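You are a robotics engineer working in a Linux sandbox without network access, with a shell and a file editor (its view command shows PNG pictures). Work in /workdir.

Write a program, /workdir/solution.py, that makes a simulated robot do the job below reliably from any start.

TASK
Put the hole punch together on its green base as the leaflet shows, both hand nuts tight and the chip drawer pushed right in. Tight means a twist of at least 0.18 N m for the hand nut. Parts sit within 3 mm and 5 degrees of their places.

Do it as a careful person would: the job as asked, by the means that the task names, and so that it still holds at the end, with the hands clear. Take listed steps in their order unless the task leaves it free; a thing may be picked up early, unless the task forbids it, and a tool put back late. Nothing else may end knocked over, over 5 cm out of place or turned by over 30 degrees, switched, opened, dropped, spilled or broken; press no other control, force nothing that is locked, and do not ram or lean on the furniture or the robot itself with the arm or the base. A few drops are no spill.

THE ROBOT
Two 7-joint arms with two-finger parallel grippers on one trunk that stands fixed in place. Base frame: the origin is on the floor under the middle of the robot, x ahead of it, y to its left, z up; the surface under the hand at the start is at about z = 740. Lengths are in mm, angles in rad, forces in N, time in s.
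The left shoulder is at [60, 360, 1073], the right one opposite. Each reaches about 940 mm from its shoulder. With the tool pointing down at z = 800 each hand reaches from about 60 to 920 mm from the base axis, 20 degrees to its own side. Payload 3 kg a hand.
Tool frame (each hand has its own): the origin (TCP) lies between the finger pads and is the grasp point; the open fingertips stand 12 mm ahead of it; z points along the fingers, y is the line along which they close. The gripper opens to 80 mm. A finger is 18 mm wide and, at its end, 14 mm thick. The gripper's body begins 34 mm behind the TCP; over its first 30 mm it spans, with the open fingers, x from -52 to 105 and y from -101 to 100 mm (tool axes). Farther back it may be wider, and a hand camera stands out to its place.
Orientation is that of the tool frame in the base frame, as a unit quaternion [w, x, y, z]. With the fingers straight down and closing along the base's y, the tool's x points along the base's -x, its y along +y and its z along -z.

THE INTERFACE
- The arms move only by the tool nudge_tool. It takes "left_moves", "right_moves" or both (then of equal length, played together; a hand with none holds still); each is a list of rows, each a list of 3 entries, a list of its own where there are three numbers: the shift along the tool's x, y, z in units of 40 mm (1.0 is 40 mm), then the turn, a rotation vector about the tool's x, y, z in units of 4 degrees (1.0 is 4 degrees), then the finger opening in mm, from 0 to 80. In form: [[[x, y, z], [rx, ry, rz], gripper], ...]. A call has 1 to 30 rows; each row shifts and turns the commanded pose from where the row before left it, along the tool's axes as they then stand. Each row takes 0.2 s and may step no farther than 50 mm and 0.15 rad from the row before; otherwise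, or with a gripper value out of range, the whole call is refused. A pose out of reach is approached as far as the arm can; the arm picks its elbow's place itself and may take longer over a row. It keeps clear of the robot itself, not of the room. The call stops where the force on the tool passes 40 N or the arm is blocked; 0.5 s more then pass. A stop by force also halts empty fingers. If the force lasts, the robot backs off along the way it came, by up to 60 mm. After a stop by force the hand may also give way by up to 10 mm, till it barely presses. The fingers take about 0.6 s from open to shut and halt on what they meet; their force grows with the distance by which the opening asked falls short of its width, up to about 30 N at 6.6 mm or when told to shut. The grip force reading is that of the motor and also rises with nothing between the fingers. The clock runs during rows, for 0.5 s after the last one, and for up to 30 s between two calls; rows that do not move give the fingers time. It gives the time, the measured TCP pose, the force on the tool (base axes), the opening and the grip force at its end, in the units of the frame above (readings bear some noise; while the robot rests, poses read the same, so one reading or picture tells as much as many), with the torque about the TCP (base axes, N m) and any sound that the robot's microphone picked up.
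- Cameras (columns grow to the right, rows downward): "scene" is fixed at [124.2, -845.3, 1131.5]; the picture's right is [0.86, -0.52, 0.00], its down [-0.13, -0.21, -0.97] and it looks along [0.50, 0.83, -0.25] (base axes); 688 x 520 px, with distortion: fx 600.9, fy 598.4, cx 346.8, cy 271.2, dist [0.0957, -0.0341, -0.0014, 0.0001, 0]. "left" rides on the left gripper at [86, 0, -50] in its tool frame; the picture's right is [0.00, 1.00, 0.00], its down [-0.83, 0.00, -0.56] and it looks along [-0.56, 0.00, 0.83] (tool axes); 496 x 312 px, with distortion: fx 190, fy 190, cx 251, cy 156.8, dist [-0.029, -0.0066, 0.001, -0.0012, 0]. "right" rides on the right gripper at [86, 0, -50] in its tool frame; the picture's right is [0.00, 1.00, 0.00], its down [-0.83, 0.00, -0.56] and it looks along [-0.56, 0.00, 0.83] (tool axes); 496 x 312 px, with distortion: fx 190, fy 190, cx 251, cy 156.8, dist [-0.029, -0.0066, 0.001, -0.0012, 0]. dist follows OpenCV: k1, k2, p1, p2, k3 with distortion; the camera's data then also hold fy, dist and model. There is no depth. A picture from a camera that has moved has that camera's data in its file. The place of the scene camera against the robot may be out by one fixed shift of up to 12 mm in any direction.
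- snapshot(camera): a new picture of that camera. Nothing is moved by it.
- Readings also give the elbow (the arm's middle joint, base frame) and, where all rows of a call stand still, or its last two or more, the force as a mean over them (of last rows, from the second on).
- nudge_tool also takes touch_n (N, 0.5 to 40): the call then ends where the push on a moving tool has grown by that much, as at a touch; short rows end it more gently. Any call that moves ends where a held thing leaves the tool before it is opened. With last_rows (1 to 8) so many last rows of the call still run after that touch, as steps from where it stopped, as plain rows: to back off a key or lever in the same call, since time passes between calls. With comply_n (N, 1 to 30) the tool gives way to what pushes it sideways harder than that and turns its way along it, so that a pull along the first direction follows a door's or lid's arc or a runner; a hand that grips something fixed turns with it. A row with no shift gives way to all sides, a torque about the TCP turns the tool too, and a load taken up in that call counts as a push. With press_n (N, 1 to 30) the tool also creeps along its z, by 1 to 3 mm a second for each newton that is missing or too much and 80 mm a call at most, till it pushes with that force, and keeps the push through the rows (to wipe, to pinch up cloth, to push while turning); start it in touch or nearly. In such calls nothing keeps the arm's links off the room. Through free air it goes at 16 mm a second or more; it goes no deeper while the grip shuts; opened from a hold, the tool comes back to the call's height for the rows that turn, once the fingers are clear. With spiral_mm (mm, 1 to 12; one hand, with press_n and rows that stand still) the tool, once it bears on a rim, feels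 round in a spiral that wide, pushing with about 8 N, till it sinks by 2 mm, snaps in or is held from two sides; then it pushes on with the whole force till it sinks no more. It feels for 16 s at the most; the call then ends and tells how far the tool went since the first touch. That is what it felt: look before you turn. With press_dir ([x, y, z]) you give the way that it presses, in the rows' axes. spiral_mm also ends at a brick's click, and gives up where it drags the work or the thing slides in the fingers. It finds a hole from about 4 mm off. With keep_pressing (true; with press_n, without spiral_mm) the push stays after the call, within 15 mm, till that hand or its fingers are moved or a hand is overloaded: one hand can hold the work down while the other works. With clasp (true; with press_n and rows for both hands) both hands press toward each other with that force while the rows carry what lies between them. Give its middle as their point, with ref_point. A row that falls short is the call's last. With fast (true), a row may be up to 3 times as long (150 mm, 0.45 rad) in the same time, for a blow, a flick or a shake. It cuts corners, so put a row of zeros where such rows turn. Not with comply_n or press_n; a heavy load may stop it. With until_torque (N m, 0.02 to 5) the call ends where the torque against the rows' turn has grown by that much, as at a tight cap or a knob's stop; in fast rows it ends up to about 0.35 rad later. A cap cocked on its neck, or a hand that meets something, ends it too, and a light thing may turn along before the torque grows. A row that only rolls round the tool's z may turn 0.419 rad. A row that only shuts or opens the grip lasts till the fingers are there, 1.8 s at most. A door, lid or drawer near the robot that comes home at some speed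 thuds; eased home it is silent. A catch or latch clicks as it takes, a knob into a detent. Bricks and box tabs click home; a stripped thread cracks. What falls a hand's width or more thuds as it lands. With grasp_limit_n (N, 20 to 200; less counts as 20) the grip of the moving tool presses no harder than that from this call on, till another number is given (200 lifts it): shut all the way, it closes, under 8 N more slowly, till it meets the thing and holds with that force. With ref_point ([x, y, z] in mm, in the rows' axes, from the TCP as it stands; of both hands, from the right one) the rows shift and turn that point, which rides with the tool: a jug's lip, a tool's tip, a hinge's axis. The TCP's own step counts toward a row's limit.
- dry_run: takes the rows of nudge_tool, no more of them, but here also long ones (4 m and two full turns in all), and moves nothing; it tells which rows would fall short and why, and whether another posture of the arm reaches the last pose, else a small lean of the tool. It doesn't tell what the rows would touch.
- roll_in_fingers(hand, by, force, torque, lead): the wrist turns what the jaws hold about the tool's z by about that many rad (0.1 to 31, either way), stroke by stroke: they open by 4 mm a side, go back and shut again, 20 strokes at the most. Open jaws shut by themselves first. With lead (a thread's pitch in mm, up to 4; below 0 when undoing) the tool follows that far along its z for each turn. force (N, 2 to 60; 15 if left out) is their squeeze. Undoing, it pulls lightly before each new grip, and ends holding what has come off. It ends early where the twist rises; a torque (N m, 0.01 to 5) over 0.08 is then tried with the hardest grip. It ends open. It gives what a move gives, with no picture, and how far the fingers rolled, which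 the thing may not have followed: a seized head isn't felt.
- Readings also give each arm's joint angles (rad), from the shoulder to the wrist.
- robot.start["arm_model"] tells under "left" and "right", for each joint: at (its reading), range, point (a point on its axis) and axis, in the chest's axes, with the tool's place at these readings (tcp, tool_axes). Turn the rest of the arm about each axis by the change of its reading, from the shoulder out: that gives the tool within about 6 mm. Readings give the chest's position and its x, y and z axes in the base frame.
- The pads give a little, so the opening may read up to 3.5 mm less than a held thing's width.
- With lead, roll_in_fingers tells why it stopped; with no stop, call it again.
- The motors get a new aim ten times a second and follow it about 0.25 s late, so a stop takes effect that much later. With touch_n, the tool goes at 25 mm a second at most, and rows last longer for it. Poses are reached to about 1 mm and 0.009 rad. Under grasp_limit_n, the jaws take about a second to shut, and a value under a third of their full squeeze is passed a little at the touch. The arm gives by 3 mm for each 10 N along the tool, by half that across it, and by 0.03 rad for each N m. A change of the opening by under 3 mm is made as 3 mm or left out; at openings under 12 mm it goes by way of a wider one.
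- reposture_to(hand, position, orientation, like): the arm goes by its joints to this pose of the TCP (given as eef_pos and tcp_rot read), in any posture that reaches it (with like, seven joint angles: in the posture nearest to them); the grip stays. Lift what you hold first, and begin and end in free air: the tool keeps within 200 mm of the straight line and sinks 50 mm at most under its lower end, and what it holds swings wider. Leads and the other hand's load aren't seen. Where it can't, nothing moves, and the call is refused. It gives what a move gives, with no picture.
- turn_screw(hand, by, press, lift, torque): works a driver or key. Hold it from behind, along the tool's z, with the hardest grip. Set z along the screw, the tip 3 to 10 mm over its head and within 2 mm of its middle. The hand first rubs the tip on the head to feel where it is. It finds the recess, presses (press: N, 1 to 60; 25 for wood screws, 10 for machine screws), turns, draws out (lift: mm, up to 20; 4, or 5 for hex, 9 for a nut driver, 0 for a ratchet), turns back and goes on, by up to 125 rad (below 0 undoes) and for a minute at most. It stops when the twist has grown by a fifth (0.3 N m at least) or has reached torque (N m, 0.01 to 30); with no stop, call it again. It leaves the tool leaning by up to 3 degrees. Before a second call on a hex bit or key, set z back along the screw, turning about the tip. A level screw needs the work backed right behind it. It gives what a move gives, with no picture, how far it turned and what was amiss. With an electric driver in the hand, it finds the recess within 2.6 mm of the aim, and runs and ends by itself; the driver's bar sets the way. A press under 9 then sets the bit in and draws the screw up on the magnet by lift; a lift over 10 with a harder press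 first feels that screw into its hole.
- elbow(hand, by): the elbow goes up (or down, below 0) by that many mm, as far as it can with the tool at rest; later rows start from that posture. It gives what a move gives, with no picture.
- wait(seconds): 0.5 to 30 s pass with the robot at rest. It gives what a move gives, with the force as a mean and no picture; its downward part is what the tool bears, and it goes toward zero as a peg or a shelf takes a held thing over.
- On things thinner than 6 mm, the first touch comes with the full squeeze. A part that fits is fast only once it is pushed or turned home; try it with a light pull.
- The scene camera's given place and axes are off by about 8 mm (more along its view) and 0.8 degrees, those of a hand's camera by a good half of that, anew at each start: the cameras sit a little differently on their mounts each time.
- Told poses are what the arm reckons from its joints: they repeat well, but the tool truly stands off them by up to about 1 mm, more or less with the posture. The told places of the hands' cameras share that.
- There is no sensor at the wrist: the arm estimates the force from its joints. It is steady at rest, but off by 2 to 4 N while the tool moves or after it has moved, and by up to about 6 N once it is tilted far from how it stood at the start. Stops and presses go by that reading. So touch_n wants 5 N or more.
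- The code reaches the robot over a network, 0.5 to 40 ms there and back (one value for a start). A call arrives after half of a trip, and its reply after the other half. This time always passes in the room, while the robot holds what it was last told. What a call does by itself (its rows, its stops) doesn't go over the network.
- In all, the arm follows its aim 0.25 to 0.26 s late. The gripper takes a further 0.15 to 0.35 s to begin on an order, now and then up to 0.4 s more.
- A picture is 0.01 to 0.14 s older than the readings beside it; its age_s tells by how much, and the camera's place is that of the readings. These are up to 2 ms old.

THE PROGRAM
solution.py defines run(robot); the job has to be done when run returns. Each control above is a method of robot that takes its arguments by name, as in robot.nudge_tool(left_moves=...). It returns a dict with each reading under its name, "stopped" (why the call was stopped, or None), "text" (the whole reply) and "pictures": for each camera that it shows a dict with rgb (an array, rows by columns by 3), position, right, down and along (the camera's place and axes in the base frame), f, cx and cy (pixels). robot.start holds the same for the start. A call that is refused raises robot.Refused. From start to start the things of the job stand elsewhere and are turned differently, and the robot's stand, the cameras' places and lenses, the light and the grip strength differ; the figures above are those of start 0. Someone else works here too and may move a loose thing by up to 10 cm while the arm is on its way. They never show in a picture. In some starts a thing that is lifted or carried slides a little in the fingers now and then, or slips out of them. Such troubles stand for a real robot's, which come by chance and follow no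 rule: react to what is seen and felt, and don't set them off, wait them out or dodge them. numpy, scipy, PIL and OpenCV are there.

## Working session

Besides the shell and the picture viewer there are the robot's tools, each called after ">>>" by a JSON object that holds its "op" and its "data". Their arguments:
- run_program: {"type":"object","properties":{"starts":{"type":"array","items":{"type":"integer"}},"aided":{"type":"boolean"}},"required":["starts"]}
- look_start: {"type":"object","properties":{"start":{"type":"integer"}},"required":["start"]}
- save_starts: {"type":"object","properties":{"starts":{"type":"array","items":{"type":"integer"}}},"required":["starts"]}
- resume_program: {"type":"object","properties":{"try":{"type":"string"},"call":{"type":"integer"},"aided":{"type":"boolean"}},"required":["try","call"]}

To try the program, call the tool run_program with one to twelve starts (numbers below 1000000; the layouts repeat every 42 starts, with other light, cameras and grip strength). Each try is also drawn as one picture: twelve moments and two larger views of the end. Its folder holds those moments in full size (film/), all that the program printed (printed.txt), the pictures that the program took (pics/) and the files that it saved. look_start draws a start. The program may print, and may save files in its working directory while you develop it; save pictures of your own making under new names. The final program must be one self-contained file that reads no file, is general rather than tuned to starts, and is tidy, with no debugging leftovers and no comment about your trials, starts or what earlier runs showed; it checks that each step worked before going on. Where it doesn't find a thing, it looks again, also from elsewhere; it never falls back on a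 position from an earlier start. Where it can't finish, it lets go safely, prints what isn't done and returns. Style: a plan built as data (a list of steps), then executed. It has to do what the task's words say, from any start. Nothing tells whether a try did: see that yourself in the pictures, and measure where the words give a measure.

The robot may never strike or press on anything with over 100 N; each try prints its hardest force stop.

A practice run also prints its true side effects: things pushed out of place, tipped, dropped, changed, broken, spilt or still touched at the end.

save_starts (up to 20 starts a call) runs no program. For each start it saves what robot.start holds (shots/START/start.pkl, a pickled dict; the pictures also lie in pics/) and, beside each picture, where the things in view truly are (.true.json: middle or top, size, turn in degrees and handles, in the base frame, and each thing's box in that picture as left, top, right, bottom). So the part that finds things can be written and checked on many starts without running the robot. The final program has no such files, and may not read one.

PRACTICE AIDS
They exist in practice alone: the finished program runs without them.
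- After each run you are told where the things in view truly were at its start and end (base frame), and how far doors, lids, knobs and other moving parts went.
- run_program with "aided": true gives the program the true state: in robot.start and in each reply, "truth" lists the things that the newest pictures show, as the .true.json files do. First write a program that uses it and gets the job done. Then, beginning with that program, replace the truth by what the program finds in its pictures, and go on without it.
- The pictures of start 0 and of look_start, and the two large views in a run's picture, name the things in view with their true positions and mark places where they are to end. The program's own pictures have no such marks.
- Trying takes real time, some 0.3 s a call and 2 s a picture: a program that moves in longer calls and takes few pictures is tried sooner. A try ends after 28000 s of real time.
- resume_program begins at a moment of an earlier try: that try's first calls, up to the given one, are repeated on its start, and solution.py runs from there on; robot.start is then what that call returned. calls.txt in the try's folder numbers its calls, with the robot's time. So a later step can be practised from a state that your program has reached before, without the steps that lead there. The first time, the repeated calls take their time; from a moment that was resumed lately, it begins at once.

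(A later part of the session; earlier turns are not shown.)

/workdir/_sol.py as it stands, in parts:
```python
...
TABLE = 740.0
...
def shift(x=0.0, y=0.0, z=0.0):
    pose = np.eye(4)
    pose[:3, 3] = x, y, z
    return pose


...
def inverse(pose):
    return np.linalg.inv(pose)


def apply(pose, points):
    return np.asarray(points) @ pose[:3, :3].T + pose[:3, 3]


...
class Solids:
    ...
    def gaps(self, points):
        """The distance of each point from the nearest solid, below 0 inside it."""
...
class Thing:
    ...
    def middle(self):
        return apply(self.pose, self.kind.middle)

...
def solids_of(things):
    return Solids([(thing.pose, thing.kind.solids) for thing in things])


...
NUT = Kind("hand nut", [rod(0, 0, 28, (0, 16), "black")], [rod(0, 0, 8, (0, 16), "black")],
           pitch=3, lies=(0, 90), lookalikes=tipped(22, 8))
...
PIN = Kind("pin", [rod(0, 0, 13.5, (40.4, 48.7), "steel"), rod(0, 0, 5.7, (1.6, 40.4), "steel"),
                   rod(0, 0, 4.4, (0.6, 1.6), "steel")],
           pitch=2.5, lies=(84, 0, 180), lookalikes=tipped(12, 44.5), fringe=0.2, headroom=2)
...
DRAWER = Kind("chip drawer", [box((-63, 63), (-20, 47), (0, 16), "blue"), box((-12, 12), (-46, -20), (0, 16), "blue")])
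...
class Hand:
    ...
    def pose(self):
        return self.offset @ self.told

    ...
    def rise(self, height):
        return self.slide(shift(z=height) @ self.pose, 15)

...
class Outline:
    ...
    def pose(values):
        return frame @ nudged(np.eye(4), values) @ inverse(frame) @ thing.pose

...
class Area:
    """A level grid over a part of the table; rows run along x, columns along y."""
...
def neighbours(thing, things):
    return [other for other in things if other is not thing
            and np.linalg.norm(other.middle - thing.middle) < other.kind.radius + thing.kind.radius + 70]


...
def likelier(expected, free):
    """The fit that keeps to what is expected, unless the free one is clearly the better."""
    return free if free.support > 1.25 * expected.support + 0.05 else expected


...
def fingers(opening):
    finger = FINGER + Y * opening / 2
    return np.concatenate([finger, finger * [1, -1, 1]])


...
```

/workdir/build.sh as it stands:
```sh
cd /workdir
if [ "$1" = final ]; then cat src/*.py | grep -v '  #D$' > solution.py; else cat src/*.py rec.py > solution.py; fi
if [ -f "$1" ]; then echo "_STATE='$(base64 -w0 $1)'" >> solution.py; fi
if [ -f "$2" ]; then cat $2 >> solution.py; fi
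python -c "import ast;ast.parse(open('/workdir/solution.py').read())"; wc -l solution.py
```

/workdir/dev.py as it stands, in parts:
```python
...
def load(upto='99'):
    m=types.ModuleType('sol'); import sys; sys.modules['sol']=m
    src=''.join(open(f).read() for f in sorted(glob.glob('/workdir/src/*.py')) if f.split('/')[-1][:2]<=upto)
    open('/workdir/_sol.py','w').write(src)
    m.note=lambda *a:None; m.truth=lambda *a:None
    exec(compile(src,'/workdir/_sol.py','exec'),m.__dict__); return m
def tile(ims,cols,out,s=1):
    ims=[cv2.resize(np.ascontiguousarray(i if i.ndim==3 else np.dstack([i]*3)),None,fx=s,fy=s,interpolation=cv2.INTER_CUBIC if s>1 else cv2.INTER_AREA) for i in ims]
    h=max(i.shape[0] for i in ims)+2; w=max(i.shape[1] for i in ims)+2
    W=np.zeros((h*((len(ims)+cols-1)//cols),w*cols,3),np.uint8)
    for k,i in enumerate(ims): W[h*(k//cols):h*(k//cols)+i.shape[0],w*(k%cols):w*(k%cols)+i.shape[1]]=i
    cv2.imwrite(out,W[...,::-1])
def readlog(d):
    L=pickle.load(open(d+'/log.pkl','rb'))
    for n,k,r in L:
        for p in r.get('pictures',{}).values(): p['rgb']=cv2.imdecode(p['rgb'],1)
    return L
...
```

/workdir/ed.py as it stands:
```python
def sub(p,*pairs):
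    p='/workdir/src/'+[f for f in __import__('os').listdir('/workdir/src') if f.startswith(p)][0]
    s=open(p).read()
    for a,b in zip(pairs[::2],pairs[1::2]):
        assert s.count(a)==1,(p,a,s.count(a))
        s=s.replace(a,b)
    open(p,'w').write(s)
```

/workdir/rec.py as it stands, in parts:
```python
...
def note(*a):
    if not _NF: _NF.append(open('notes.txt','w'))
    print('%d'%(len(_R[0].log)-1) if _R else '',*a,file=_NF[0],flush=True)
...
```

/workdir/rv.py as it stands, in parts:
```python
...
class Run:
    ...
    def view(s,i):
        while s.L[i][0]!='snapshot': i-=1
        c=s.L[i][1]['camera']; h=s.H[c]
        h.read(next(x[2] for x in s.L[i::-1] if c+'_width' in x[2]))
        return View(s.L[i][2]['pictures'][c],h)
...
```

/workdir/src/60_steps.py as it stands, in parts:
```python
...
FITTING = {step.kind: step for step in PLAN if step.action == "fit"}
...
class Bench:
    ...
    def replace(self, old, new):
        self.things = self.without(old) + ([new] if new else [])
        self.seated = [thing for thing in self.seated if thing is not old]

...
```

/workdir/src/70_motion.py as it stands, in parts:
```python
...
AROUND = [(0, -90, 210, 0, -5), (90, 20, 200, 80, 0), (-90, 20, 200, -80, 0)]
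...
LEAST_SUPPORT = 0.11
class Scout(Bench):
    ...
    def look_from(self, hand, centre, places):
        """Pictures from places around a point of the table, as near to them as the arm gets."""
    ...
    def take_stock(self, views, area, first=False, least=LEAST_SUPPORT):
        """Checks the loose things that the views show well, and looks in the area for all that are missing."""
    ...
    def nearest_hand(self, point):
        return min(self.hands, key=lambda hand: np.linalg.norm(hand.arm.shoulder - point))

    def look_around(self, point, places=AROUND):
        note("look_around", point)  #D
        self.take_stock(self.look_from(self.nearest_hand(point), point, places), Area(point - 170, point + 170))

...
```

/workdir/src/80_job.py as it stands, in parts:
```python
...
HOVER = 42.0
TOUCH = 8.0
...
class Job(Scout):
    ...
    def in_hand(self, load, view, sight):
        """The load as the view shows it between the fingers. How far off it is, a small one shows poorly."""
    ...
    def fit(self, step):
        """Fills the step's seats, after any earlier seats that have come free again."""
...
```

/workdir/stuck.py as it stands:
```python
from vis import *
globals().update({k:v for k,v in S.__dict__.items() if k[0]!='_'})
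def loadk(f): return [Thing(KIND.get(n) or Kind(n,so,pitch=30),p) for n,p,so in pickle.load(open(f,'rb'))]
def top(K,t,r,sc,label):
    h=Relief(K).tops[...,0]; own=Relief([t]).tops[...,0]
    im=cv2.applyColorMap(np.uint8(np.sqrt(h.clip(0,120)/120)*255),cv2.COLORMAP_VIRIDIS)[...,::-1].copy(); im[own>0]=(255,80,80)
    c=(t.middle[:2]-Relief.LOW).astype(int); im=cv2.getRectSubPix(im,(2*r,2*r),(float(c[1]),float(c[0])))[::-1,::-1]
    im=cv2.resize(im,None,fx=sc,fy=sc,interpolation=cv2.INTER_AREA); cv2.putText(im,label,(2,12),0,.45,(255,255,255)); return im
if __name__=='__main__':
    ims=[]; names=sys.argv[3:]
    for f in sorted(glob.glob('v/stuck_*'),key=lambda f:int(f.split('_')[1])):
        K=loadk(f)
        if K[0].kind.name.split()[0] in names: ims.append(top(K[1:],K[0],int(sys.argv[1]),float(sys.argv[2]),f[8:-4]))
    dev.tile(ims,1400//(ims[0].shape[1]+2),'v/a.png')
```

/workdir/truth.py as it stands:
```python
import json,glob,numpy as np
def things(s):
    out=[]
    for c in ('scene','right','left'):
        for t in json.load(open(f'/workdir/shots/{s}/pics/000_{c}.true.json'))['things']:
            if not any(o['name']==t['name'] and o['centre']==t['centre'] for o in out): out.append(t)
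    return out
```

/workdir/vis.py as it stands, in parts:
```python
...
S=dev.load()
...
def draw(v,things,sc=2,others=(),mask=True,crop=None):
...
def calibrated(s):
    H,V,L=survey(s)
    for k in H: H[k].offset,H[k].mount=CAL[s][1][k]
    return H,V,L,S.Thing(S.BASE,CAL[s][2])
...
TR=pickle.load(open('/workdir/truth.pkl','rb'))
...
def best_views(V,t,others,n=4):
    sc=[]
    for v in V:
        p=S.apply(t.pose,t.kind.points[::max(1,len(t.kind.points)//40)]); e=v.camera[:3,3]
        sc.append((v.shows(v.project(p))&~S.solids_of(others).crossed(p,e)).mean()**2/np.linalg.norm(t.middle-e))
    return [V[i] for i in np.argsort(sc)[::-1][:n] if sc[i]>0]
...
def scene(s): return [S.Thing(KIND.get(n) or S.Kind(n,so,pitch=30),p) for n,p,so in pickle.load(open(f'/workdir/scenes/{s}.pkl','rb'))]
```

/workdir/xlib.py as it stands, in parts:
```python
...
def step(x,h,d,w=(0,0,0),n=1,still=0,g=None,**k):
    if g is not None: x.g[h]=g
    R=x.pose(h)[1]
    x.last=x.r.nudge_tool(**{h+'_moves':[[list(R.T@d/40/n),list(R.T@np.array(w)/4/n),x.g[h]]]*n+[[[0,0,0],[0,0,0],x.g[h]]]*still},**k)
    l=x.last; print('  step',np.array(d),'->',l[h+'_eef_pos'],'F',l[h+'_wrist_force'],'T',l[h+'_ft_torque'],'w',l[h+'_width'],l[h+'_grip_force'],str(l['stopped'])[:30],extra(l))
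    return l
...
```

```bash
cd /workdir && for s in 27 41 9 34 16; do echo == $s; sed -n '/ prior/,$p' runs/032_start$s/notes.txt | sed 's/array//g; s/  */ /g; s/hand//; s/true//' | awk 'NR>1{ $1=""; if ($2=="end") print p, "|", $0; else p=$0}' | cut -c1-190; done; tail -22 runs/032_start29/notes.txt | cut -c1-160
```

```text
== 27
 A-1 start [-1.2 0.8 4. ] [ -1.1 -95. 13. ] -90.0 2 F [-2.8 -4.2 22.6] |  end [-1.5 1.4 4.3] [ -2.1 -95. 14. ] -90.0 2 F [-0.8 -0.6 3.7] STOP
 A0 start [-0.9 0.8 3.9] [ -1.1 -96. 13. ] -91.0 2 F [ 0.7 0.8 10.2] |  end [-1.3 1. 4.2] [ -1.1 -95. 14. ] -90.0 1 F [-0.2 0.1 2.8] STOP
 A1 start [0.2 0.2 4.2] [ -0.1 -97. 14. ] -91.0 1 F [-0.6 0.8 8.1] |  end [-4.4 2. 4.3] [ -2.1 -92. 13. ] -90.0 1 F [-1.3 0.8 2. ] STOP
 A2 start [-0.4 0.4 4.4] [ -1.1 -96. 13. ] -90.0 1 F [ 0.7 -0.2 5. ] |  end [-4.3 1.8 4.4] [ -2.1 -92. 14. ] -90.0 1 F [-1.2 1.1 0. ] STOP
 A3 start [-0.3 0.9 4.5] [ -1.1 -96. 14. ] -90.0 1 F [0.3 0. 4.4] |  end [-4.5 1.1 4.6] [ -1.1 -92. 14. ] -90.0 1 F [-1.3 1.4 0.1] STOP
 B0.0 start [2.4 1. 4.3] [ -1.1 -97. 12. ] -90.0 5 F [2.1 1.3 0.1] |  end [1.7 1.3 4.3] [ -1.1 -96. 12. ] -90.0 5 F [0.8 0.9 0.3] STOP
 B1.5 start [2.7 1.9 4.2] [ -2.1 -93. 8. ] -91.0 0 F [ 0.8 1.9 -0.4] |  end [2.1 2.5 4.1] [ -2.1 -92. 8. ] -90.0 0 F [0.9 0.7 0.1] STOP
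 B-2.5 start [2.2 0.2 4.2] [ -1.1 -92. 8. ] -90.0 0 F [ 0.9 1.9 -1. ] |  end [0.8 0.3 3.9] [ -0.1 -92. 8. ] -90.0 0 F [1.9 0.5 0.7] STOP
== 41
 A-1 start [-0.3 -0.1 -0.6] [ -0.5 -95.8 9. ] -90.0 0 F [0.6 0.2 0.5] |  end [-23.6 0.2 -0.4] [ -0.5 -72.8 9. ] -90.0 1 F [-1.3 0.5 0.3]
 A0 start [ 0.3 -0.1 0.3] [ -0.5 -96.8 10. ] -90.0 1 F [-0.2 -0.5 1.5] |  end [-24.5 0.2 -0.7] [ -0.5 -71.8 9. ] -90.0 2 F [-1.8 -1. 0.2]
 A1 start [0.1 0.3 1. ] [ -0.5 -96.8 11. ] -90.0 2 F [-0.6 1.1 -0.2] |  end [-24.1 -0.2 1.3] [ -0.5 -72.8 11. ] -90.0 1 F [-2. 0.3 0.4]
 A2 start [-0.6 -0.7 1.4] [ 0.5 -95.8 11. ] -90.0 1 F [-0.4 0.4 0.9] |  end [-5.1 0.7 1.8] [ -1.5 -91.8 13. ] -90.0 3 F [-0.4 -0.8 -0.1] STOP
 A3 start [-0.2 -0.4 2.6] [ -0.5 -96.8 14. ] -90.0 3 F [-0.3 -1.2 -0.2] |  end [-5.3 0.9 2.8] [ -1.5 -91.8 15. ] -90.0 5 F [-1.3 0.7 -0.4] STOP
 B0.0 start [ 2.7 0.2 -1.1] [ -0.5 -99.8 8. ] -90.0 0 F [ 0.1 -0.2 1.7] |  end [-6.9 0.2 -0.2] [ -1.5 -91.8 8. ] -90.0 0 F [-2.3 -0.9 0.7] STOP
 B1.5 start [ 2.9 2.4 -0.6] [ -3.5 -97.8 8. ] -90.0 0 F [-1.3 -1.4 -0.1] |  end [-3.7 1.2 -1.8] [ -3.5 -91.8 8. ] -90.0 0 F [-2.9 -0.9 0.8] STOP
 B-2.5 start [ 3.3 -2.5 -1.1] [ 1.5 -98.8 8. ] -90.0 0 F [-0.5 0.3 0.7] |  end [-3.4 -1.9 -0.9] [ 1.5 -91.8 8. ] -90.0 0 F [-2.5 -0.7 0.6] STOP
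== 9
 A-1 start [-2.7 1.5 6.9] [ -1. -94.2 16. ] -90.0 7 F [ 1.9 -1.9 31.5] |  end [-3.3 2.5 7.3] [ -2. -93.2 16. ] -90.0 7 F [-0.7 1.6 5.3] STOP
 A0 start [-2.3 1.9 7.3] [ -2. -94.2 16. ] -90.0 7 F [ 1.8 2.3 17.9] |  end [-3.2 3.3 6.9] [ -3. -93.2 16. ] -90.0 7 F [1.1 1. 3. ] STOP
 A1 start [-0.9 2.4 6.8] [ -2. -96.2 16. ] -90.0 7 F [ 0.4 1.5 13.8] |  end [-6.1 2.2 6.4] [ -2. -90.2 15. ] -89.0 7 F [0. 0.6 2. ] STOP
 A2 start [-0.2 1.7 6.4] [ -1. -96.2 15. ] -90.0 7 F [ 2.1 0.2 10.1] |  end [-5.8 2.1 5.4] [ -2. -91.2 15. ] -90.0 6 F [0.2 1. 0.7] STOP
 A3 start [-0.5 0.9 5.3] [ -1. -96.2 15. ] -90.0 6 F [-0.7 -0.9 3.1] |  end [-8.7 1. 5.5] [ -1. -88.2 15. ] -89.0 5 F [ 1.4 -0.2 0.4] STOP
 B0.0 start [1.3 0.3 5.8] [ 0. -96.2 12. ] -89.0 5 F [1.1 0.9 0.1] |  end [1. 1.5 5.5] [ 0. -96.2 12. ] -89.0 5 F [ 0.7 -0.3 1.3] STOP
 B1.5 start [1.7 3. 5.4] [ -3. -93.2 12. ] -90.0 3 F [-1. 0.4 -0.1] |  end [ 0.3 0.3 -3. ] [ -2. -93.2 11. ] -89.0 3 F [0.8 0.3 0.4] STOP
 B-2.5 start [ 2.8 -2.2 -1.3] [ 3. -95.2 8. ] -90.0 0 F [0.5 1. 0.4] |  end [-3.4 -2.3 -1.2] [ 3. -92.2 8. ] -90.0 0 F [-0.3 0.7 1.4] STOP
== 34
 A-1 start [ 0.2 0.2 -1.4] [ -0.2 -95.8 8. ] -90.0 0 F [-0.3 0.9 0.6] |  end [-24.6 -0.4 -0.7] [ 0.8 -71.8 9. ] -90.0 1 F [ 0.7 1.5 -0.9]
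 A0 start [0.1 0.4 0.3] [ -0.2 -95.8 10. ] -90.0 1 F [ 1.2 1.5 -0.1] |  end [-23.8 -0.1 -0.1] [ -0.2 -71.8 10. ] -90.0 1 F [-0.3 0.4 1.4]
 A1 start [-0.4 -0.3 0.9] [ -0.2 -95.8 11. ] -90.0 1 F [0.3 1. 0.9] |  end [-23.7 0.2 0.9] [ -0.2 -71.8 11. ] -90.0 1 F [ 1.2 1.1 -0.3]
 A2 start [0.6 0.1 2.2] [ -0.2 -96.8 12. ] -90.0 1 F [1.1 0.7 0.3] |  end [-24. -0.5 0.9] [ -0.2 -71.8 11. ] -90.0 1 F [0.5 1.5 0.8]
 A3 start [0.2 0.5 2.5] [ -1.2 -95.9 12. ] -90.0 1 F [ 0.3 1. -1.1] |  end [-4.9 0.2 2.5] [ -0.2 -91.8 13. ] -90.0 3 F [ 0. 1.2 -0.5] STOP
 B0.0 start [ 3.4 -0. -1.6] [ -0.2 -99.8 8. ] -91.0 0 F [0.5 1.4 0.8] |  end [-7. 1.1 -0.2] [ -0.2 -91.8 8. ] -90.0 0 F [-1.2 1. 0.8] STOP
 B1.5 start [ 3. 0.8 -0.8] [ -1.2 -98.9 8. ] -90.0 0 F [0.4 0.1 0.3] |  end [-3.7 2.5 -0.3] [ -1.2 -91.9 8. ] -90.0 0 F [-1.4 1.4 0.8] STOP
 B-2.5 start [ 2.9 -2.1 -1.3] [ 1.8 -98.8 8. ] -90.0 0 F [1. 1.7 0.6] |  end [-3.4 -2.3 -1.6] [ 1.8 -91.8 8. ] -90.0 0 F [-0.8 2.3 1.1] STOP
== 16
 A-1 start [-0.4 0.2 2.5] [ 0.2 -96.6 23. ] -90.0 19 F [-1.6 0. 10.6] |  end [-15.6 1.4 7.7] [ -0.8 -80.6 25. ] -90.0 22 F [ 1.2 -0.5 0.3] STOP
 A0 start [1.4 0.8 2.6] [ -0.8 -98.6 24. ] -90.0 21 F [ 1. -0.8 8.3] |  end [-18.5 1.7 8.4] [ -0.8 -77.6 25. ] -90.0 22 F [-0.1 -0.3 0.1] STOP
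 A1 start [1.1 0.7 2.8] [ -0.8 -97.6 24. ] -90.0 21 F [0.9 1.7 2.1] |  end [-18.9 1.4 8.7] [ -0.7 -76.6 25. ] -90.0 22 F [-8.5 0.3 8.6]
 A2 start [2. 0. 2.6] [ 0.2 -98.6 24. ] -89.0 21 F [ 1.8 -1.5 10.1] |  end [-18.9 1.9 8.6] [ -1.8 -77.6 25. ] -90.0 22 F [-8.2 1.1 13.2]
 A3 start [2. 0.5 2.6] [ 0.2 -98.6 25. ] -90.0 21 F [ 3.2 -0.9 11.4] |  end [-18.5 1.3 8.6] [ -1.8 -77.6 25. ] -90.0 22 F [-9.7 -0.8 15.9]
 B0.0 start [3.1 0.9 2.3] [ -1.8 -98.6 20. ] -91.0 15 F [-0.2 -0.1 -1.2] |  end [ 0.5 -1. -3.3] [ -0.8 -96.6 20. ] -89.0 15 F [1.5 0.8 0.7] STOP
 B1.5 start [ 1.8 0.9 -1.8] [ -1.8 -94.6 13. ] -90.0 6 F [ 0.6 0.7 -1.4] |  end [-3.2 2.3 0.3] [ -2.8 -92.6 13. ] -90.0 6 F [-0.3 0.2 1.1] STOP
 B-2.5 start [ 2.9 -2.9 -1.8] [ 3.2 -98.6 13. ] -90.0 6 F [ 1.1 -1.3 -0.6] |  end [-2.7 -2.6 -1.2] [ 2.2 -92.6 13. ] -90.0 6 F [-1.9 -1.1 0.5] STOP
80 MOVE chip drawer fit left [330.4 -99.9 747.9] -> [330.1 -99.7 740. ] w 24 36.0 36.0 cost 0 0 0
82   refit chip drawer 0.30 [330.6 -99.9 748. ] [0.2 0.  0.1] tilt 0
84   at grip [ 0.1 -0.1 -0.1] 
85   width 23.4 [ 1.  -1.5 -0.2]
91   refit chip drawer 0.28 [329.6 -99.9 747.9] [-0.2  0.2 -0.6] tilt 0
91   TRUE [330.0, -99.0, 748.0] est [329.6 -99.9 747.9] yaw 149.0 tilt 0
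91 MOVE chip drawer fit left [329.6 -99.9 747.9] -> [330.1 -99.7 740. ] w 24 36.0 36.0 cost 0 0 0
93   refit chip drawer 0.29 [ 329.3 -100.2  748. ] [-0.2 -0.3  0.1] tilt 0
95   at grip [-0.3 -0.  -0.2] 
96   width 23.4 [-0.5 -1.1 -0.7]
102   refit chip drawer 0.27 [331.  -99.7 747.9] [ 0.9  0.7 -0.5] tilt 0
102   TRUE [331.0, -100.0, 748.0] est [331.  -99.7 747.9] yaw 150.0 tilt 0
102 Traceback (most recent call last):
  File "solution.py", line 1926, in run
    try: _run(r)
         ~~~~^^^
  File "solution.py", line 1962, in _run
    hand.rise(HOVER); inward=job.base.pose[:3,1]
    ^^^^
UnboundLocalError: cannot access local variable 'hand' where it is not associated with a value

102 END real 277 s, in calls 125 s
```

```bash
cd /workdir && for s in 27 41 9 34 16; do echo == $s; sed -n '1,/ prior/p' runs/032_start$s/notes.txt | grep -E "MOVE|width|LOST|no longer|look_around|TRUE|rid|travel F" | sed 's/array//g; s/  */ /g' | cut -c1-130; done; python - <<'E'
import dev
L=dev.readlog('/workdir/runs/032_start9')
for i,(n,k,r) in enumerate(L):
    if r.get('stopped') and 'changed by' not in r['stopped']: print(i,n,r['stopped'][:200],r['right_eef_pos'],r['left_eef_pos'],r['right_wrist_force'],r['left_wrist_force'])
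E
```

```text
== 27
34 MOVE pin lift left [529.3 161.4 745.3] -> [442.2 -3.8 742.7] w 9 21.0 21.0 cost 6 1 0
39 width 7.9 [0.2 0.8 0.9]
47 look_around [429.7 -25.1 745.5]
55 TRUE [418.0, -14.0, 745.0] est [418.3 -14.5 745.3] yaw 130.0 tilt 84
55 MOVE pin fit right [ 707.5 -170. 745.2] -> [354.4 -0. 742.7] w 14 26.0 26.0 cost 0 0 0
60 width 12.6 [0.8 1.1 1.2]
66 TRUE [330.0, 1.0, 745.0] est [330.2 -0.2 745.3] yaw -88.0 tilt 84
68 look_around [ 486. -316.7 747.9]
79 width 23.4 [-0.1 0.8 1.2]
== 41
34 MOVE spring lift left [730.6 25.2 752.9] -> [479.7 -0.5 739.9] w 12 24.0 24.0 cost 2 1 0
39 width 10.5 [ 0. -0.6 0.5]
45 TRUE [480.0, -1.0, 753.0] est [480. -0.9 752.9] yaw 20.0 tilt 0
45 MOVE pin lift right [813.6 -11.4 745.3] -> [433.5 -63.2 742.7] w 9 21.0 21.0 cost 4 2 0
51 width 8.0 [0.9 1.2 1.2]
57 TRUE [453.0, -75.0, 745.0] est [452.6 -76.2 745.3] yaw 58.0 tilt 84
57 MOVE pin fit left [575.4 124.4 745.3] -> [551. 37.3 742.7] w 14 26.0 26.0 cost 0 0 0
63 width 12.6 [-1.1 -0.8 -0.6]
69 TRUE [530.0, 50.0, 745.0] est [532.9 48. 745.3] yaw -118.0 tilt 84
69 MOVE pin lift left [732.7 151.4 745.3] -> [442. 45.8 742.7] w 11 23.0 23.0 cost 5 1 0
74 width 8.0 [ 0.2 -0.9 0.4]
80 TRUE [434.0, 26.0, 745.0] est [434.1 25.7 745.3] yaw -41.0 tilt 84
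86 width 23.3 [-0.7 0.4 1.6]
== 9
34 MOVE spring lift left [627.5 5.4 752.9] -> [480.2 -0.1 739.9] w 12 24.0 24.0 cost 2 1 0
40 width 10.7 [-0.5 -1.5 1.8]
46 TRUE [480.0, 0.0, 753.0] est [479.7 -0.4 752.9] yaw -21.0 tilt 0
46 MOVE pin lift left [680.7 169.8 745.3] -> [454.8 -75.1 742.7] w 9 21.0 21.0 cost 5 1 0
51 width 8.1 [-2. -1.8 3.1]
57 TRUE [431.0, -76.0, 745.0] est [431.3 -76.6 745.3] yaw -92.0 tilt 84
57 MOVE pin fit right [ 843.5 -305.2 745.2] -> [576.4 12.7 742.7] w 14 26.0 26.0 cost 0 0 0
64 width 12.9 [ 1.5 -1. 1.6]
71 TRUE [558.0, 29.0, 745.0] est [557.1 29.7 745.3] yaw -118.0 tilt 84
71 MOVE pin lift left [780.1 202.5 745.4] -> [433.9 87.2 742.7] w 14 26.0 26.0 cost 0 0 0
77 width 12.9 [-1. -1.8 3.2]
83 TRUE [454.0, 75.0, 745.0] est [455. 74.6 745.3] yaw 59.0 tilt 84
89 width 23.7 [-1.3 0. 0.9]
== 34
34 MOVE spring lift left [ 641.9 -113.5 746. ] -> [441.1 -6.6 746. ] w 12 24.0 24.0 cost 4 8 0
40 width 10.5 [-0.1 -3.6 3.3]
46 TRUE [430.0, 0.0, 746.0] est [429.7 -0.1 746. ] yaw -121.0 tilt 90
46 MOVE pin fit right [ 701.7 -140.5 745.5] -> [379.8 -50.6 742.7] w 14 26.0 26.0 cost 0 0 0
52 width 12.9 [1.5 0.8 1.8]
58 TRUE [384.0, -73.0, 745.0] est [383.9 -74.2 745.3] yaw 0.0 tilt 84
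58 MOVE pin lift left [552. 166. 745.4] -> [526. -12.9 742.7] w 14 26.0 26.0 cost 0 1 0
65 width 12.9 [ 1. -0.4 3.1]
73 look_around [504.6 -25.5 746. ]
78 TRUE [505.0, -26.0, 745.0] est [503.8 -25.8 745.3] yaw -59.0 tilt 84
78 MOVE pin lift right [ 662.9 -118.2 745.5] -> [401.1 62.2 742.7] w 6 18.0 18.0 cost 1 0 0
83 width 4.8 [0.3 1.5 0.3]
91 TRUE [382.0, 51.0, 745.0] est [380.2 50. 745.3] yaw -59.0 tilt 84
91 MOVE pin fit right [503.8 -25.8 745.3] -> [526. -37.4 742.7] w 14 26.0 26.0 cost 0 0 0
97 width 12.9 [ 1.3 3.4 -0.3]
105 TRUE [506.0, -24.0, 745.0] est [504. -24.4 745.3] yaw -118.0 tilt 84
110 width 23.4 [-1.3 1.4 2.5]
== 16
34 MOVE pin fit left [660. 253.3 745.4] -> [426.9 37.9 742.7] w 14 26.0 26.0 cost 0 0 0
39 width 12.6 [-0.2 1. 3.4]
45 TRUE [407.0, 54.0, 745.0] est [407.2 54.3 745.3] yaw -119.0 tilt 84
45 MOVE pin lift left [512.7 -31.8 745.4] -> [427. -62.1 742.7] w 14 26.0 26.0 cost 2 1 0
50 width 12.2 [-0.8 0.6 2. ]
56 TRUE [407.0, -51.0, 745.0] est [407.1 -51.4 745.3] yaw -118.0 tilt 84
56 MOVE pin lift right [ 782.2 -162.6 745.2] -> [501.9 12.5 742.7] w 14 26.0 26.0 cost 0 0 0
62 width 12.6 [ 0.2 1.6 -0.6]
68 TRUE [481.0, 1.0, 745.0] est [482.1 1.4 745.3] yaw -61.0 tilt 84
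73 width 23.3 [ 0.1 1.2 -1.4]
97 nudge_tool stopped in row 2 (right hand): the force on the tool passed its limit at 47 N (the readings are from after the stop); the commanded pose is now the measured one [554.5, 52.8, 762.9] [380.5, 478.3, 1083.1] [-0.7, 1.6, 5.3] [-0.3, -1.8, 1.9]
```

```bash
cd /workdir && export OMP_NUM_THREADS=1 OPENBLAS_NUM_THREADS=1 && grep -h -B1 " prior" runs/032_*/notes.txt | grep "in hand"; cat > t4.py <<'E'
from vis import *
globals().update({k:v for k,v in S.__dict__.items() if k[0]!='_'})
out=[]
for s in range(42):
    A=scene(s); b=A[0]; so=solids_of([t for t in A if t.kind not in FITTING and t is not b])
    p=np.concatenate([apply(b.pose@shift(0,v,2),DRAWER.points) for v in (-96,-70)])
    out.append((round(so.gaps(p).min()),s))
print(sorted(out)[:12])
E
python t4.py
```

```text
76   in hand 0.56 [  2.3  -0.  -12.2] [  0.3 -18.1   0.1]
82   in hand 0.59 [-0.1 -0.2  0. ] [-1.1 -0.2  0.5]
113   in hand 0.55 [-0.3 -0.2 -0.3] [-0.1 -0.1  0.2]
89   in hand 0.59 [-0.   0.7 -0.1] [ 0.3 -0.3 -0.2]
94   in hand 0.79 [-0.6 -0.2  0.9] [ 1.   2.3 -0.1]
[(29, 16), (41, 20), (44, 11), (51, 8), (51, 22), (53, 4), (54, 1), (54, 31), (56, 3), (56, 17), (57, 25), (57, 41)]
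```

```bash
cd /workdir && export OMP_NUM_THREADS=1 OPENBLAS_NUM_THREADS=1 && cat > e6.py <<'E'
from ed import sub
sub('60','''    It gets so many tries for each grip, and is let go 'drop' short of its seat. With 'sight' below 1,
    the picture taken over the seat counts that much less against what was seen before.
''','''    It gets so many tries for each grip, is pushed with 'force' (N) at most, and is let go 'drop' short of its seat.
    Without 'by_sight' the picture taken at the mouth is too poor for more than telling a large slide in the fingers.
''','''    sight: float = 1.0
''','''    force: float = 8.0
    by_sight: bool = True
''','sight=0.03','by_sight=False','''[(0, -52, 1)], mouth=40, play=0.8, way=(0, 1, 0)),''','''[(0, -52, 1.7)],
         mouth=40, play=0.8, way=(0, 1, 0), tries=1, force=14, by_sight=False),''','''DRAWER, [(0, -52''','''DRAWER, [(0, -52''')
sub('80','''def in_hand(self, load, view, sight):''','''def in_hand(self, load, view, by_sight):''',
'''        seen = likelier(fit(now, [view], others, sight * np.array([1.2, 1.2, 0.2, 0.3, 0.3, 1.5]), (6, 3, 2), ray),
                        fit(now, [view], others, (2, 0.5, 2, 1, 5, 1), (12, 8, 5, 3, 2), grip))
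''','''        near = fit(now, [view], others, (1.2, 1.2, 0.2, 0.3, 0.3, 1.5), (6, 3, 2), ray)
        seen = likelier(near, fit(now, [view], others, (2, 0.5, 2, 1, 5, 1), (12, 8, 5, 3, 2), grip))
''','''note("  in hand %.2f" % seen.support,''','''note("  in hand %.2f" % seen.support, "" if seen is near else "FREE(%.2f)" % near.support,''',
'''        return Thing(load.kind, inverse(view.tool) @ seen.pose) if seen.support > LEAST_SUPPORT else load
''','''        believed = seen.support > LEAST_SUPPORT and (by_sight or seen is not near)
        return Thing(load.kind, inverse(view.tool) @ seen.pose) if believed else load
''','''*blockers, sight=1.0):''','''*blockers):''','''sight * np.array([0.8, 0.8, 0.4, 0.1, 0.1, 0.3])''','''(0.8, 0.8, 0.4, 0.1, 0.1, 0.3)''',
'''step.sight)
''','''step.by_sight)
''','''held, sight=step.sight) @ goal''','''held) @ goal if step.by_sight else goal''',
'''        marks = np.array([lead] if kind.round or not kind.holes else [hole.pose[:3, 3] for hole in kind.holes])
''','''        marks = np.array([lead] if kind.round else [hole.pose[:3, 3] for hole in kind.holes] or kind.solids[0].corners)
''','''            if attempt < 2:
''','''            if attempt < 1 + step.by_sight:
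''','''[::-1], depth)], touch_n=TOUCH)''','''[::-1], depth)], touch_n=step.force)''')
E
python e6.py && sh build.sh && python pl.py 2>&1 | cut -c1-200
```

```text
1954 solution.py
Still running in the background as job /tmp/bash_jobs.1000/65cfe3294f14 (pid 32295).
```

```bash
cat /tmp/bash_jobs.1000/65cfe3294f14/stdout | sort -n
```

```text
0; 28s; eL9 pin(3+0+0); eL11 pin(7+0+0); pin(1+0+7)
1; 31s; D44 die(1+0+0); eF14 pin(0+0+0); eL17 pin(2+4+0); eL6 pin(1+0+0)
2; 34s; eL12 spr(1+1+0); eL17 pin(2+1+0); eL17 pin(3+1+0); eF14 pin(0+1+0)
3; 45s; eF24 chi(0+0+0); eL12 spr(2+1+0); eF14 pin(0+0+0); eF14 pin(0+0+0); STUCK hand nut [274. 222.  10.]; F14 pin(0+0+0)
4; 27s; D44 die(4+4+0); die(3+4+0); eF14 pin(0+0+0)
5; 40s; eL12 spr(2+1+0); eL6 pin(3+0+0); eL50 pin(3+1+0); F12 spr(0+1+0)
6; 44s; eL50 pin(3+0+0); eF14 pin(0+0+0); eL9 pin(3+0+0); eL14 pin(0+7+1)
7; 42s; D44 die(2+1+0); eF24 chi(0+0+0); eF12 spr(0+1+0); eL17 pin(2+0+0); eL14 pin(0+0+0)
8; 27s; D44 die(2+0+0); eL14 pin(1+2+0)
9; 35s; eL12 spr(2+1+0); eL14 pin(0+0+0); eF14 pin(0+0+0); eL9 pin(5+1+0)
10; 28s; eL14 pin(0+0+0); eL9 pin(5+1+0)
11; 40s; D44 die(2+0+0); eL17 pin(2+0+0); eL14 pin(0+0+0); eL14 pin(0+1+0); F14 pin(0+0+0)
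12; 22s; eL12 spr(1+1+0); eL9 pin(3+1+0); eL14 pin(0+0+0); eF14 pin(0+0+0); eL17 pin(4+1+0)
13; 24s; D44 die(2+1+0); eL12 spr(2+2+0); eL14 pin(0+1+0)
14; 23s; eL12 spr(2+1+0); eL12 spr(1+1+0); eL17 pin(3+0+0)
15; 22s; eL12 spr(2+1+0); eL9 pin(4+0+0); spr(3+2+1)
16; 28s; F44 die(6+1+0); eF14 pin(0+0+0); eL14 pin(0+0+0); eL9 pin(3+0+0); L12 spr(1+1+0)
17; 58s; eF14 pin(0+0+0); eL14 pin(0+0+0); eL14 pin(0+0+0); L12 spr(2+0+0); F14 pin(0+0+0); pin(1+1+4)
18; 45s; D44 die(2+1+0); eL14 pin(0+0+0); eL17 pin(2+0+0); eL9 pin(4+0+0); F12 spr(0+1+0); pin(1+1+5)
19; 39s; F44 gui(0+0+0); eL12 spr(1+0+0); eL17 pin(3+1+0); eF14 pin(1+2+0); eL14 pin(0+0+0)
20; 39s; eL9 pin(5+1+0); eL50 pin(4+1+0); eF14 pin(0+0+0); L14 pin(0+0+0)
21; 64s; D44 die(2+0+0); eL12 spr(4+1+0); eL14 pin(0+0+0); eF14 pin(1+0+0); F14 pin(0+1+0)
22; 30s; eL6 pin(2+1+0); eL14 pin(0+0+0)
23; 51s; eL51 pin(4+1+0); F14 pin(0+0+0); pin(1+0+6)
24; 23s; die(4+7+0); eL9 pin(3+0+0)
25; 58s; eF14 pin(0+0+0); eF14 pin(0+0+0); spr(0+2+6)
26; 29s; D44 die(2+0+0); eL6 pin(1+0+0); eF14 pin(1+0+0); pin(1+0+5)
27; 37s; eF14 pin(0+0+0); eL11 pin(5+1+0); F44 gui(0+0+1); F14 pin(0+0+0); pin(1+1+5)
28; 24s; eL12 spr(1+0+0); eL12 spr(1+0+0); eL6 pin(1+0+0); eL17 pin(2+0+0)
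29; 32s; eL9 pin(3+0+0); eL9 pin(3+0+0)
30; 33s; D44 die(2+1+0); eF14 pin(0+0+0); eL6 pin(1+0+0); eL14 pin(0+0+0)
31; 32s; F44 die(4+1+0); eL17 pin(2+0+0); eL6 pin(2+1+0); eL50 pin(3+0+0); eF14 pin(0+0+1)
32; 22s; eL17 pin(2+0+0); eL14 pin(0+1+0); F14 pin(0+0+0)
33; 66s; eF14 pin(0+1+0); spr(2+2+6)
34; 41s; eL12 spr(4+4+0); eF14 pin(0+0+0); eL14 pin(0+1+0); eL14 pin(0+1+0); D44 gui(0+1+1); spr(1+1+5)
35; 25s; eF14 pin(0+0+0); F14 pin(0+0+0)
36; 40s; eL6 pin(2+0+0); eL14 pin(0+0+0); eL9 pin(5+1+0); L12 spr(2+0+0)
37; 31s; eL6 pin(1+0+0); eF14 pin(0+0+0); L14 pin(1+0+0)
38; 32s; D44 die(2+1+0); eL17 pin(2+1+0); eL14 pin(0+0+0); eL9 pin(3+1+0); F14 pin(0+0+0)
39; 32s; D44 die(2+1+0); eL9 pin(5+1+0); eL14 pin(0+0+0); eL14 pin(0+0+0)
40; 44s; eL6 pin(1+2+0); spr(2+3+3)
41; 31s; eL12 spr(2+3+0); eL9 pin(4+2+0); eL14 pin(0+0+0); eL11 pin(6+0+0)
1954 solution.py
```

```bash
cd /workdir && export OMP_NUM_THREADS=1 OPENBLAS_NUM_THREADS=1 && cat > t5.py <<'E'
from vis import *
from stuck import top
globals().update({k:v for k,v in S.__dict__.items() if k[0]!='_'})
H,V,L,b=calibrated(3); A=scene(3)
t=max([t for t in A if t.kind is NUT],key=lambda t:t.middle[0]); print(t.middle,t.tilt,[(x['centre'],x['tilt']) for x in TR[3] if x['name']=='hand nut'])
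ims=[top([a for a in A if a is not t],t,170,1.4,'3')]
ims+=[draw(v,[t],1,mask=False) for v in S.best_views(t,V,[],2)]
dev.tile(ims,3,'v/a.png')
print([(a.kind.name,a.middle.round()) for a in neighbours(t,A)])
E
python t5.py
```

```text
[ 852.08 -174.23  749.89] 111.9670920568301 [([654.0, -162.0, 756.0], 0), ([854.0, -175.0, 748.0], 0)]
[('leaflet', array([922.,  94., 852.])), ('spring', array([ 785., -186.,  753.])), ('pin', array([ 777., -241.,  745.]))]
```

View /workdir/v/a.png

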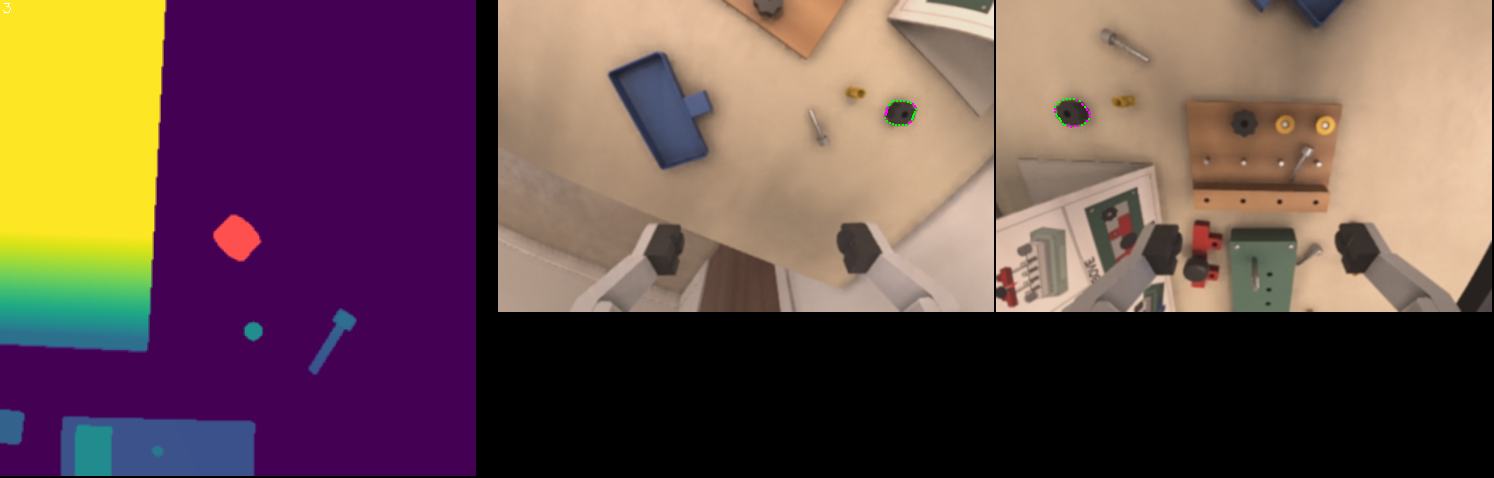

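```bash
cd /workdir && export OMP_NUM_THREADS=1 OPENBLAS_NUM_THREADS=1 && cat > e7.py <<'E'
from ed import sub
sub('45','''    """The thing's support; less for a pin on its tip with nothing to lean on, or among edges of its own colour."""
    if thing.kind is not PIN:
        return thing.support
    points = apply(thing.pose, PIN.core)
    alike = [other for other in known if other.kind is not PIN and other.kind.colour == PIN.colour]
    propped = thing.tilt > 45 or solids_of([other for other in known if other not in alike]).gaps(points).min() < 5
    return thing.support * (1 - 0.75 * (solids_of(alike).gaps(points) < 9).mean()) * (1 if propped else 0.3)
''','''    """The thing's support, lessened where it would reach into the table.

    That of a pin is also lessened on its tip with nothing to lean on, and among edges of its own colour.
    """
    points = apply(thing.pose, thing.kind.points)
    support = thing.support * (0.6 if points[:, 2].min() < TABLE - 3.5 else 1)
    if thing.kind is not PIN:
        return support
    alike = [other for other in known if other.kind is not PIN and other.kind.colour == PIN.colour]
    propped = thing.tilt > 45 or solids_of([other for other in known if other not in alike]).gaps(points).min() < 4
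    return support * (1 - 0.75 * (solids_of(alike).gaps(points) < 9).mean()) * (1 if propped else 0.3)
''')
sub('70','''    def look_around(self, point, places=AROUND):
        note("look_around", point)  #D
        self.take_stock(self.look_from(self.nearest_hand(point), point, places), Area(point - 170, point + 170))
''','''    def look_around(self, point, places=AROUND, forget=None):
        note("look_around", point)  #D
        views = self.look_from(self.nearest_hand(point), point, places)
        self.replace(forget, None)
        self.take_stock(views, Area(point - 170, point + 170))

    def look_afresh(self, thing):
        """Looks for a thing around its place as if it had never been seen."""
        self.look_around(thing.middle, forget=thing)
''')
sub('80','''        if not seen:
            return self.look_around(thing.middle)''','''        if not seen:
            return self.look_afresh(thing)''','''        hand.rise(HOVER)
        return self.look_around(thing.middle)''','''        hand.rise(HOVER)
        return self.look_afresh(thing)''','''                    self.look_around(part.middle)''','''                    self.look_afresh(part)''',
'''            self.things.append(left)
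            self.look_around(left.middle)''','''            self.things.append(left)
            self.look_afresh(left)''')
E
python e7.py && python det.py 3 2 25 33 36 38 | tail -4; sh build.sh
```

```text
hand nut good 8 sup [0.22 0.24 0.33] err [0.55 0.  ] false [] 2(0.36 1mm 28deg) 25(0.33 0mm 21deg) 33(0.27 2mm 22deg) 36(0.43 1mm 28deg) 38(0.32 1mm 22deg)
spacer good 13 sup [0.19 0.2  0.24] err [0.92 0.  ] false []
spring good 25 sup [0.32 0.37 0.56] err [0.74 0.05] false []
pin good 24 sup [0.22 0.23 0.32] err [0.7  1.22] false [0.11] 3(0.11 526mm 42deg)
1964 solution.py
```

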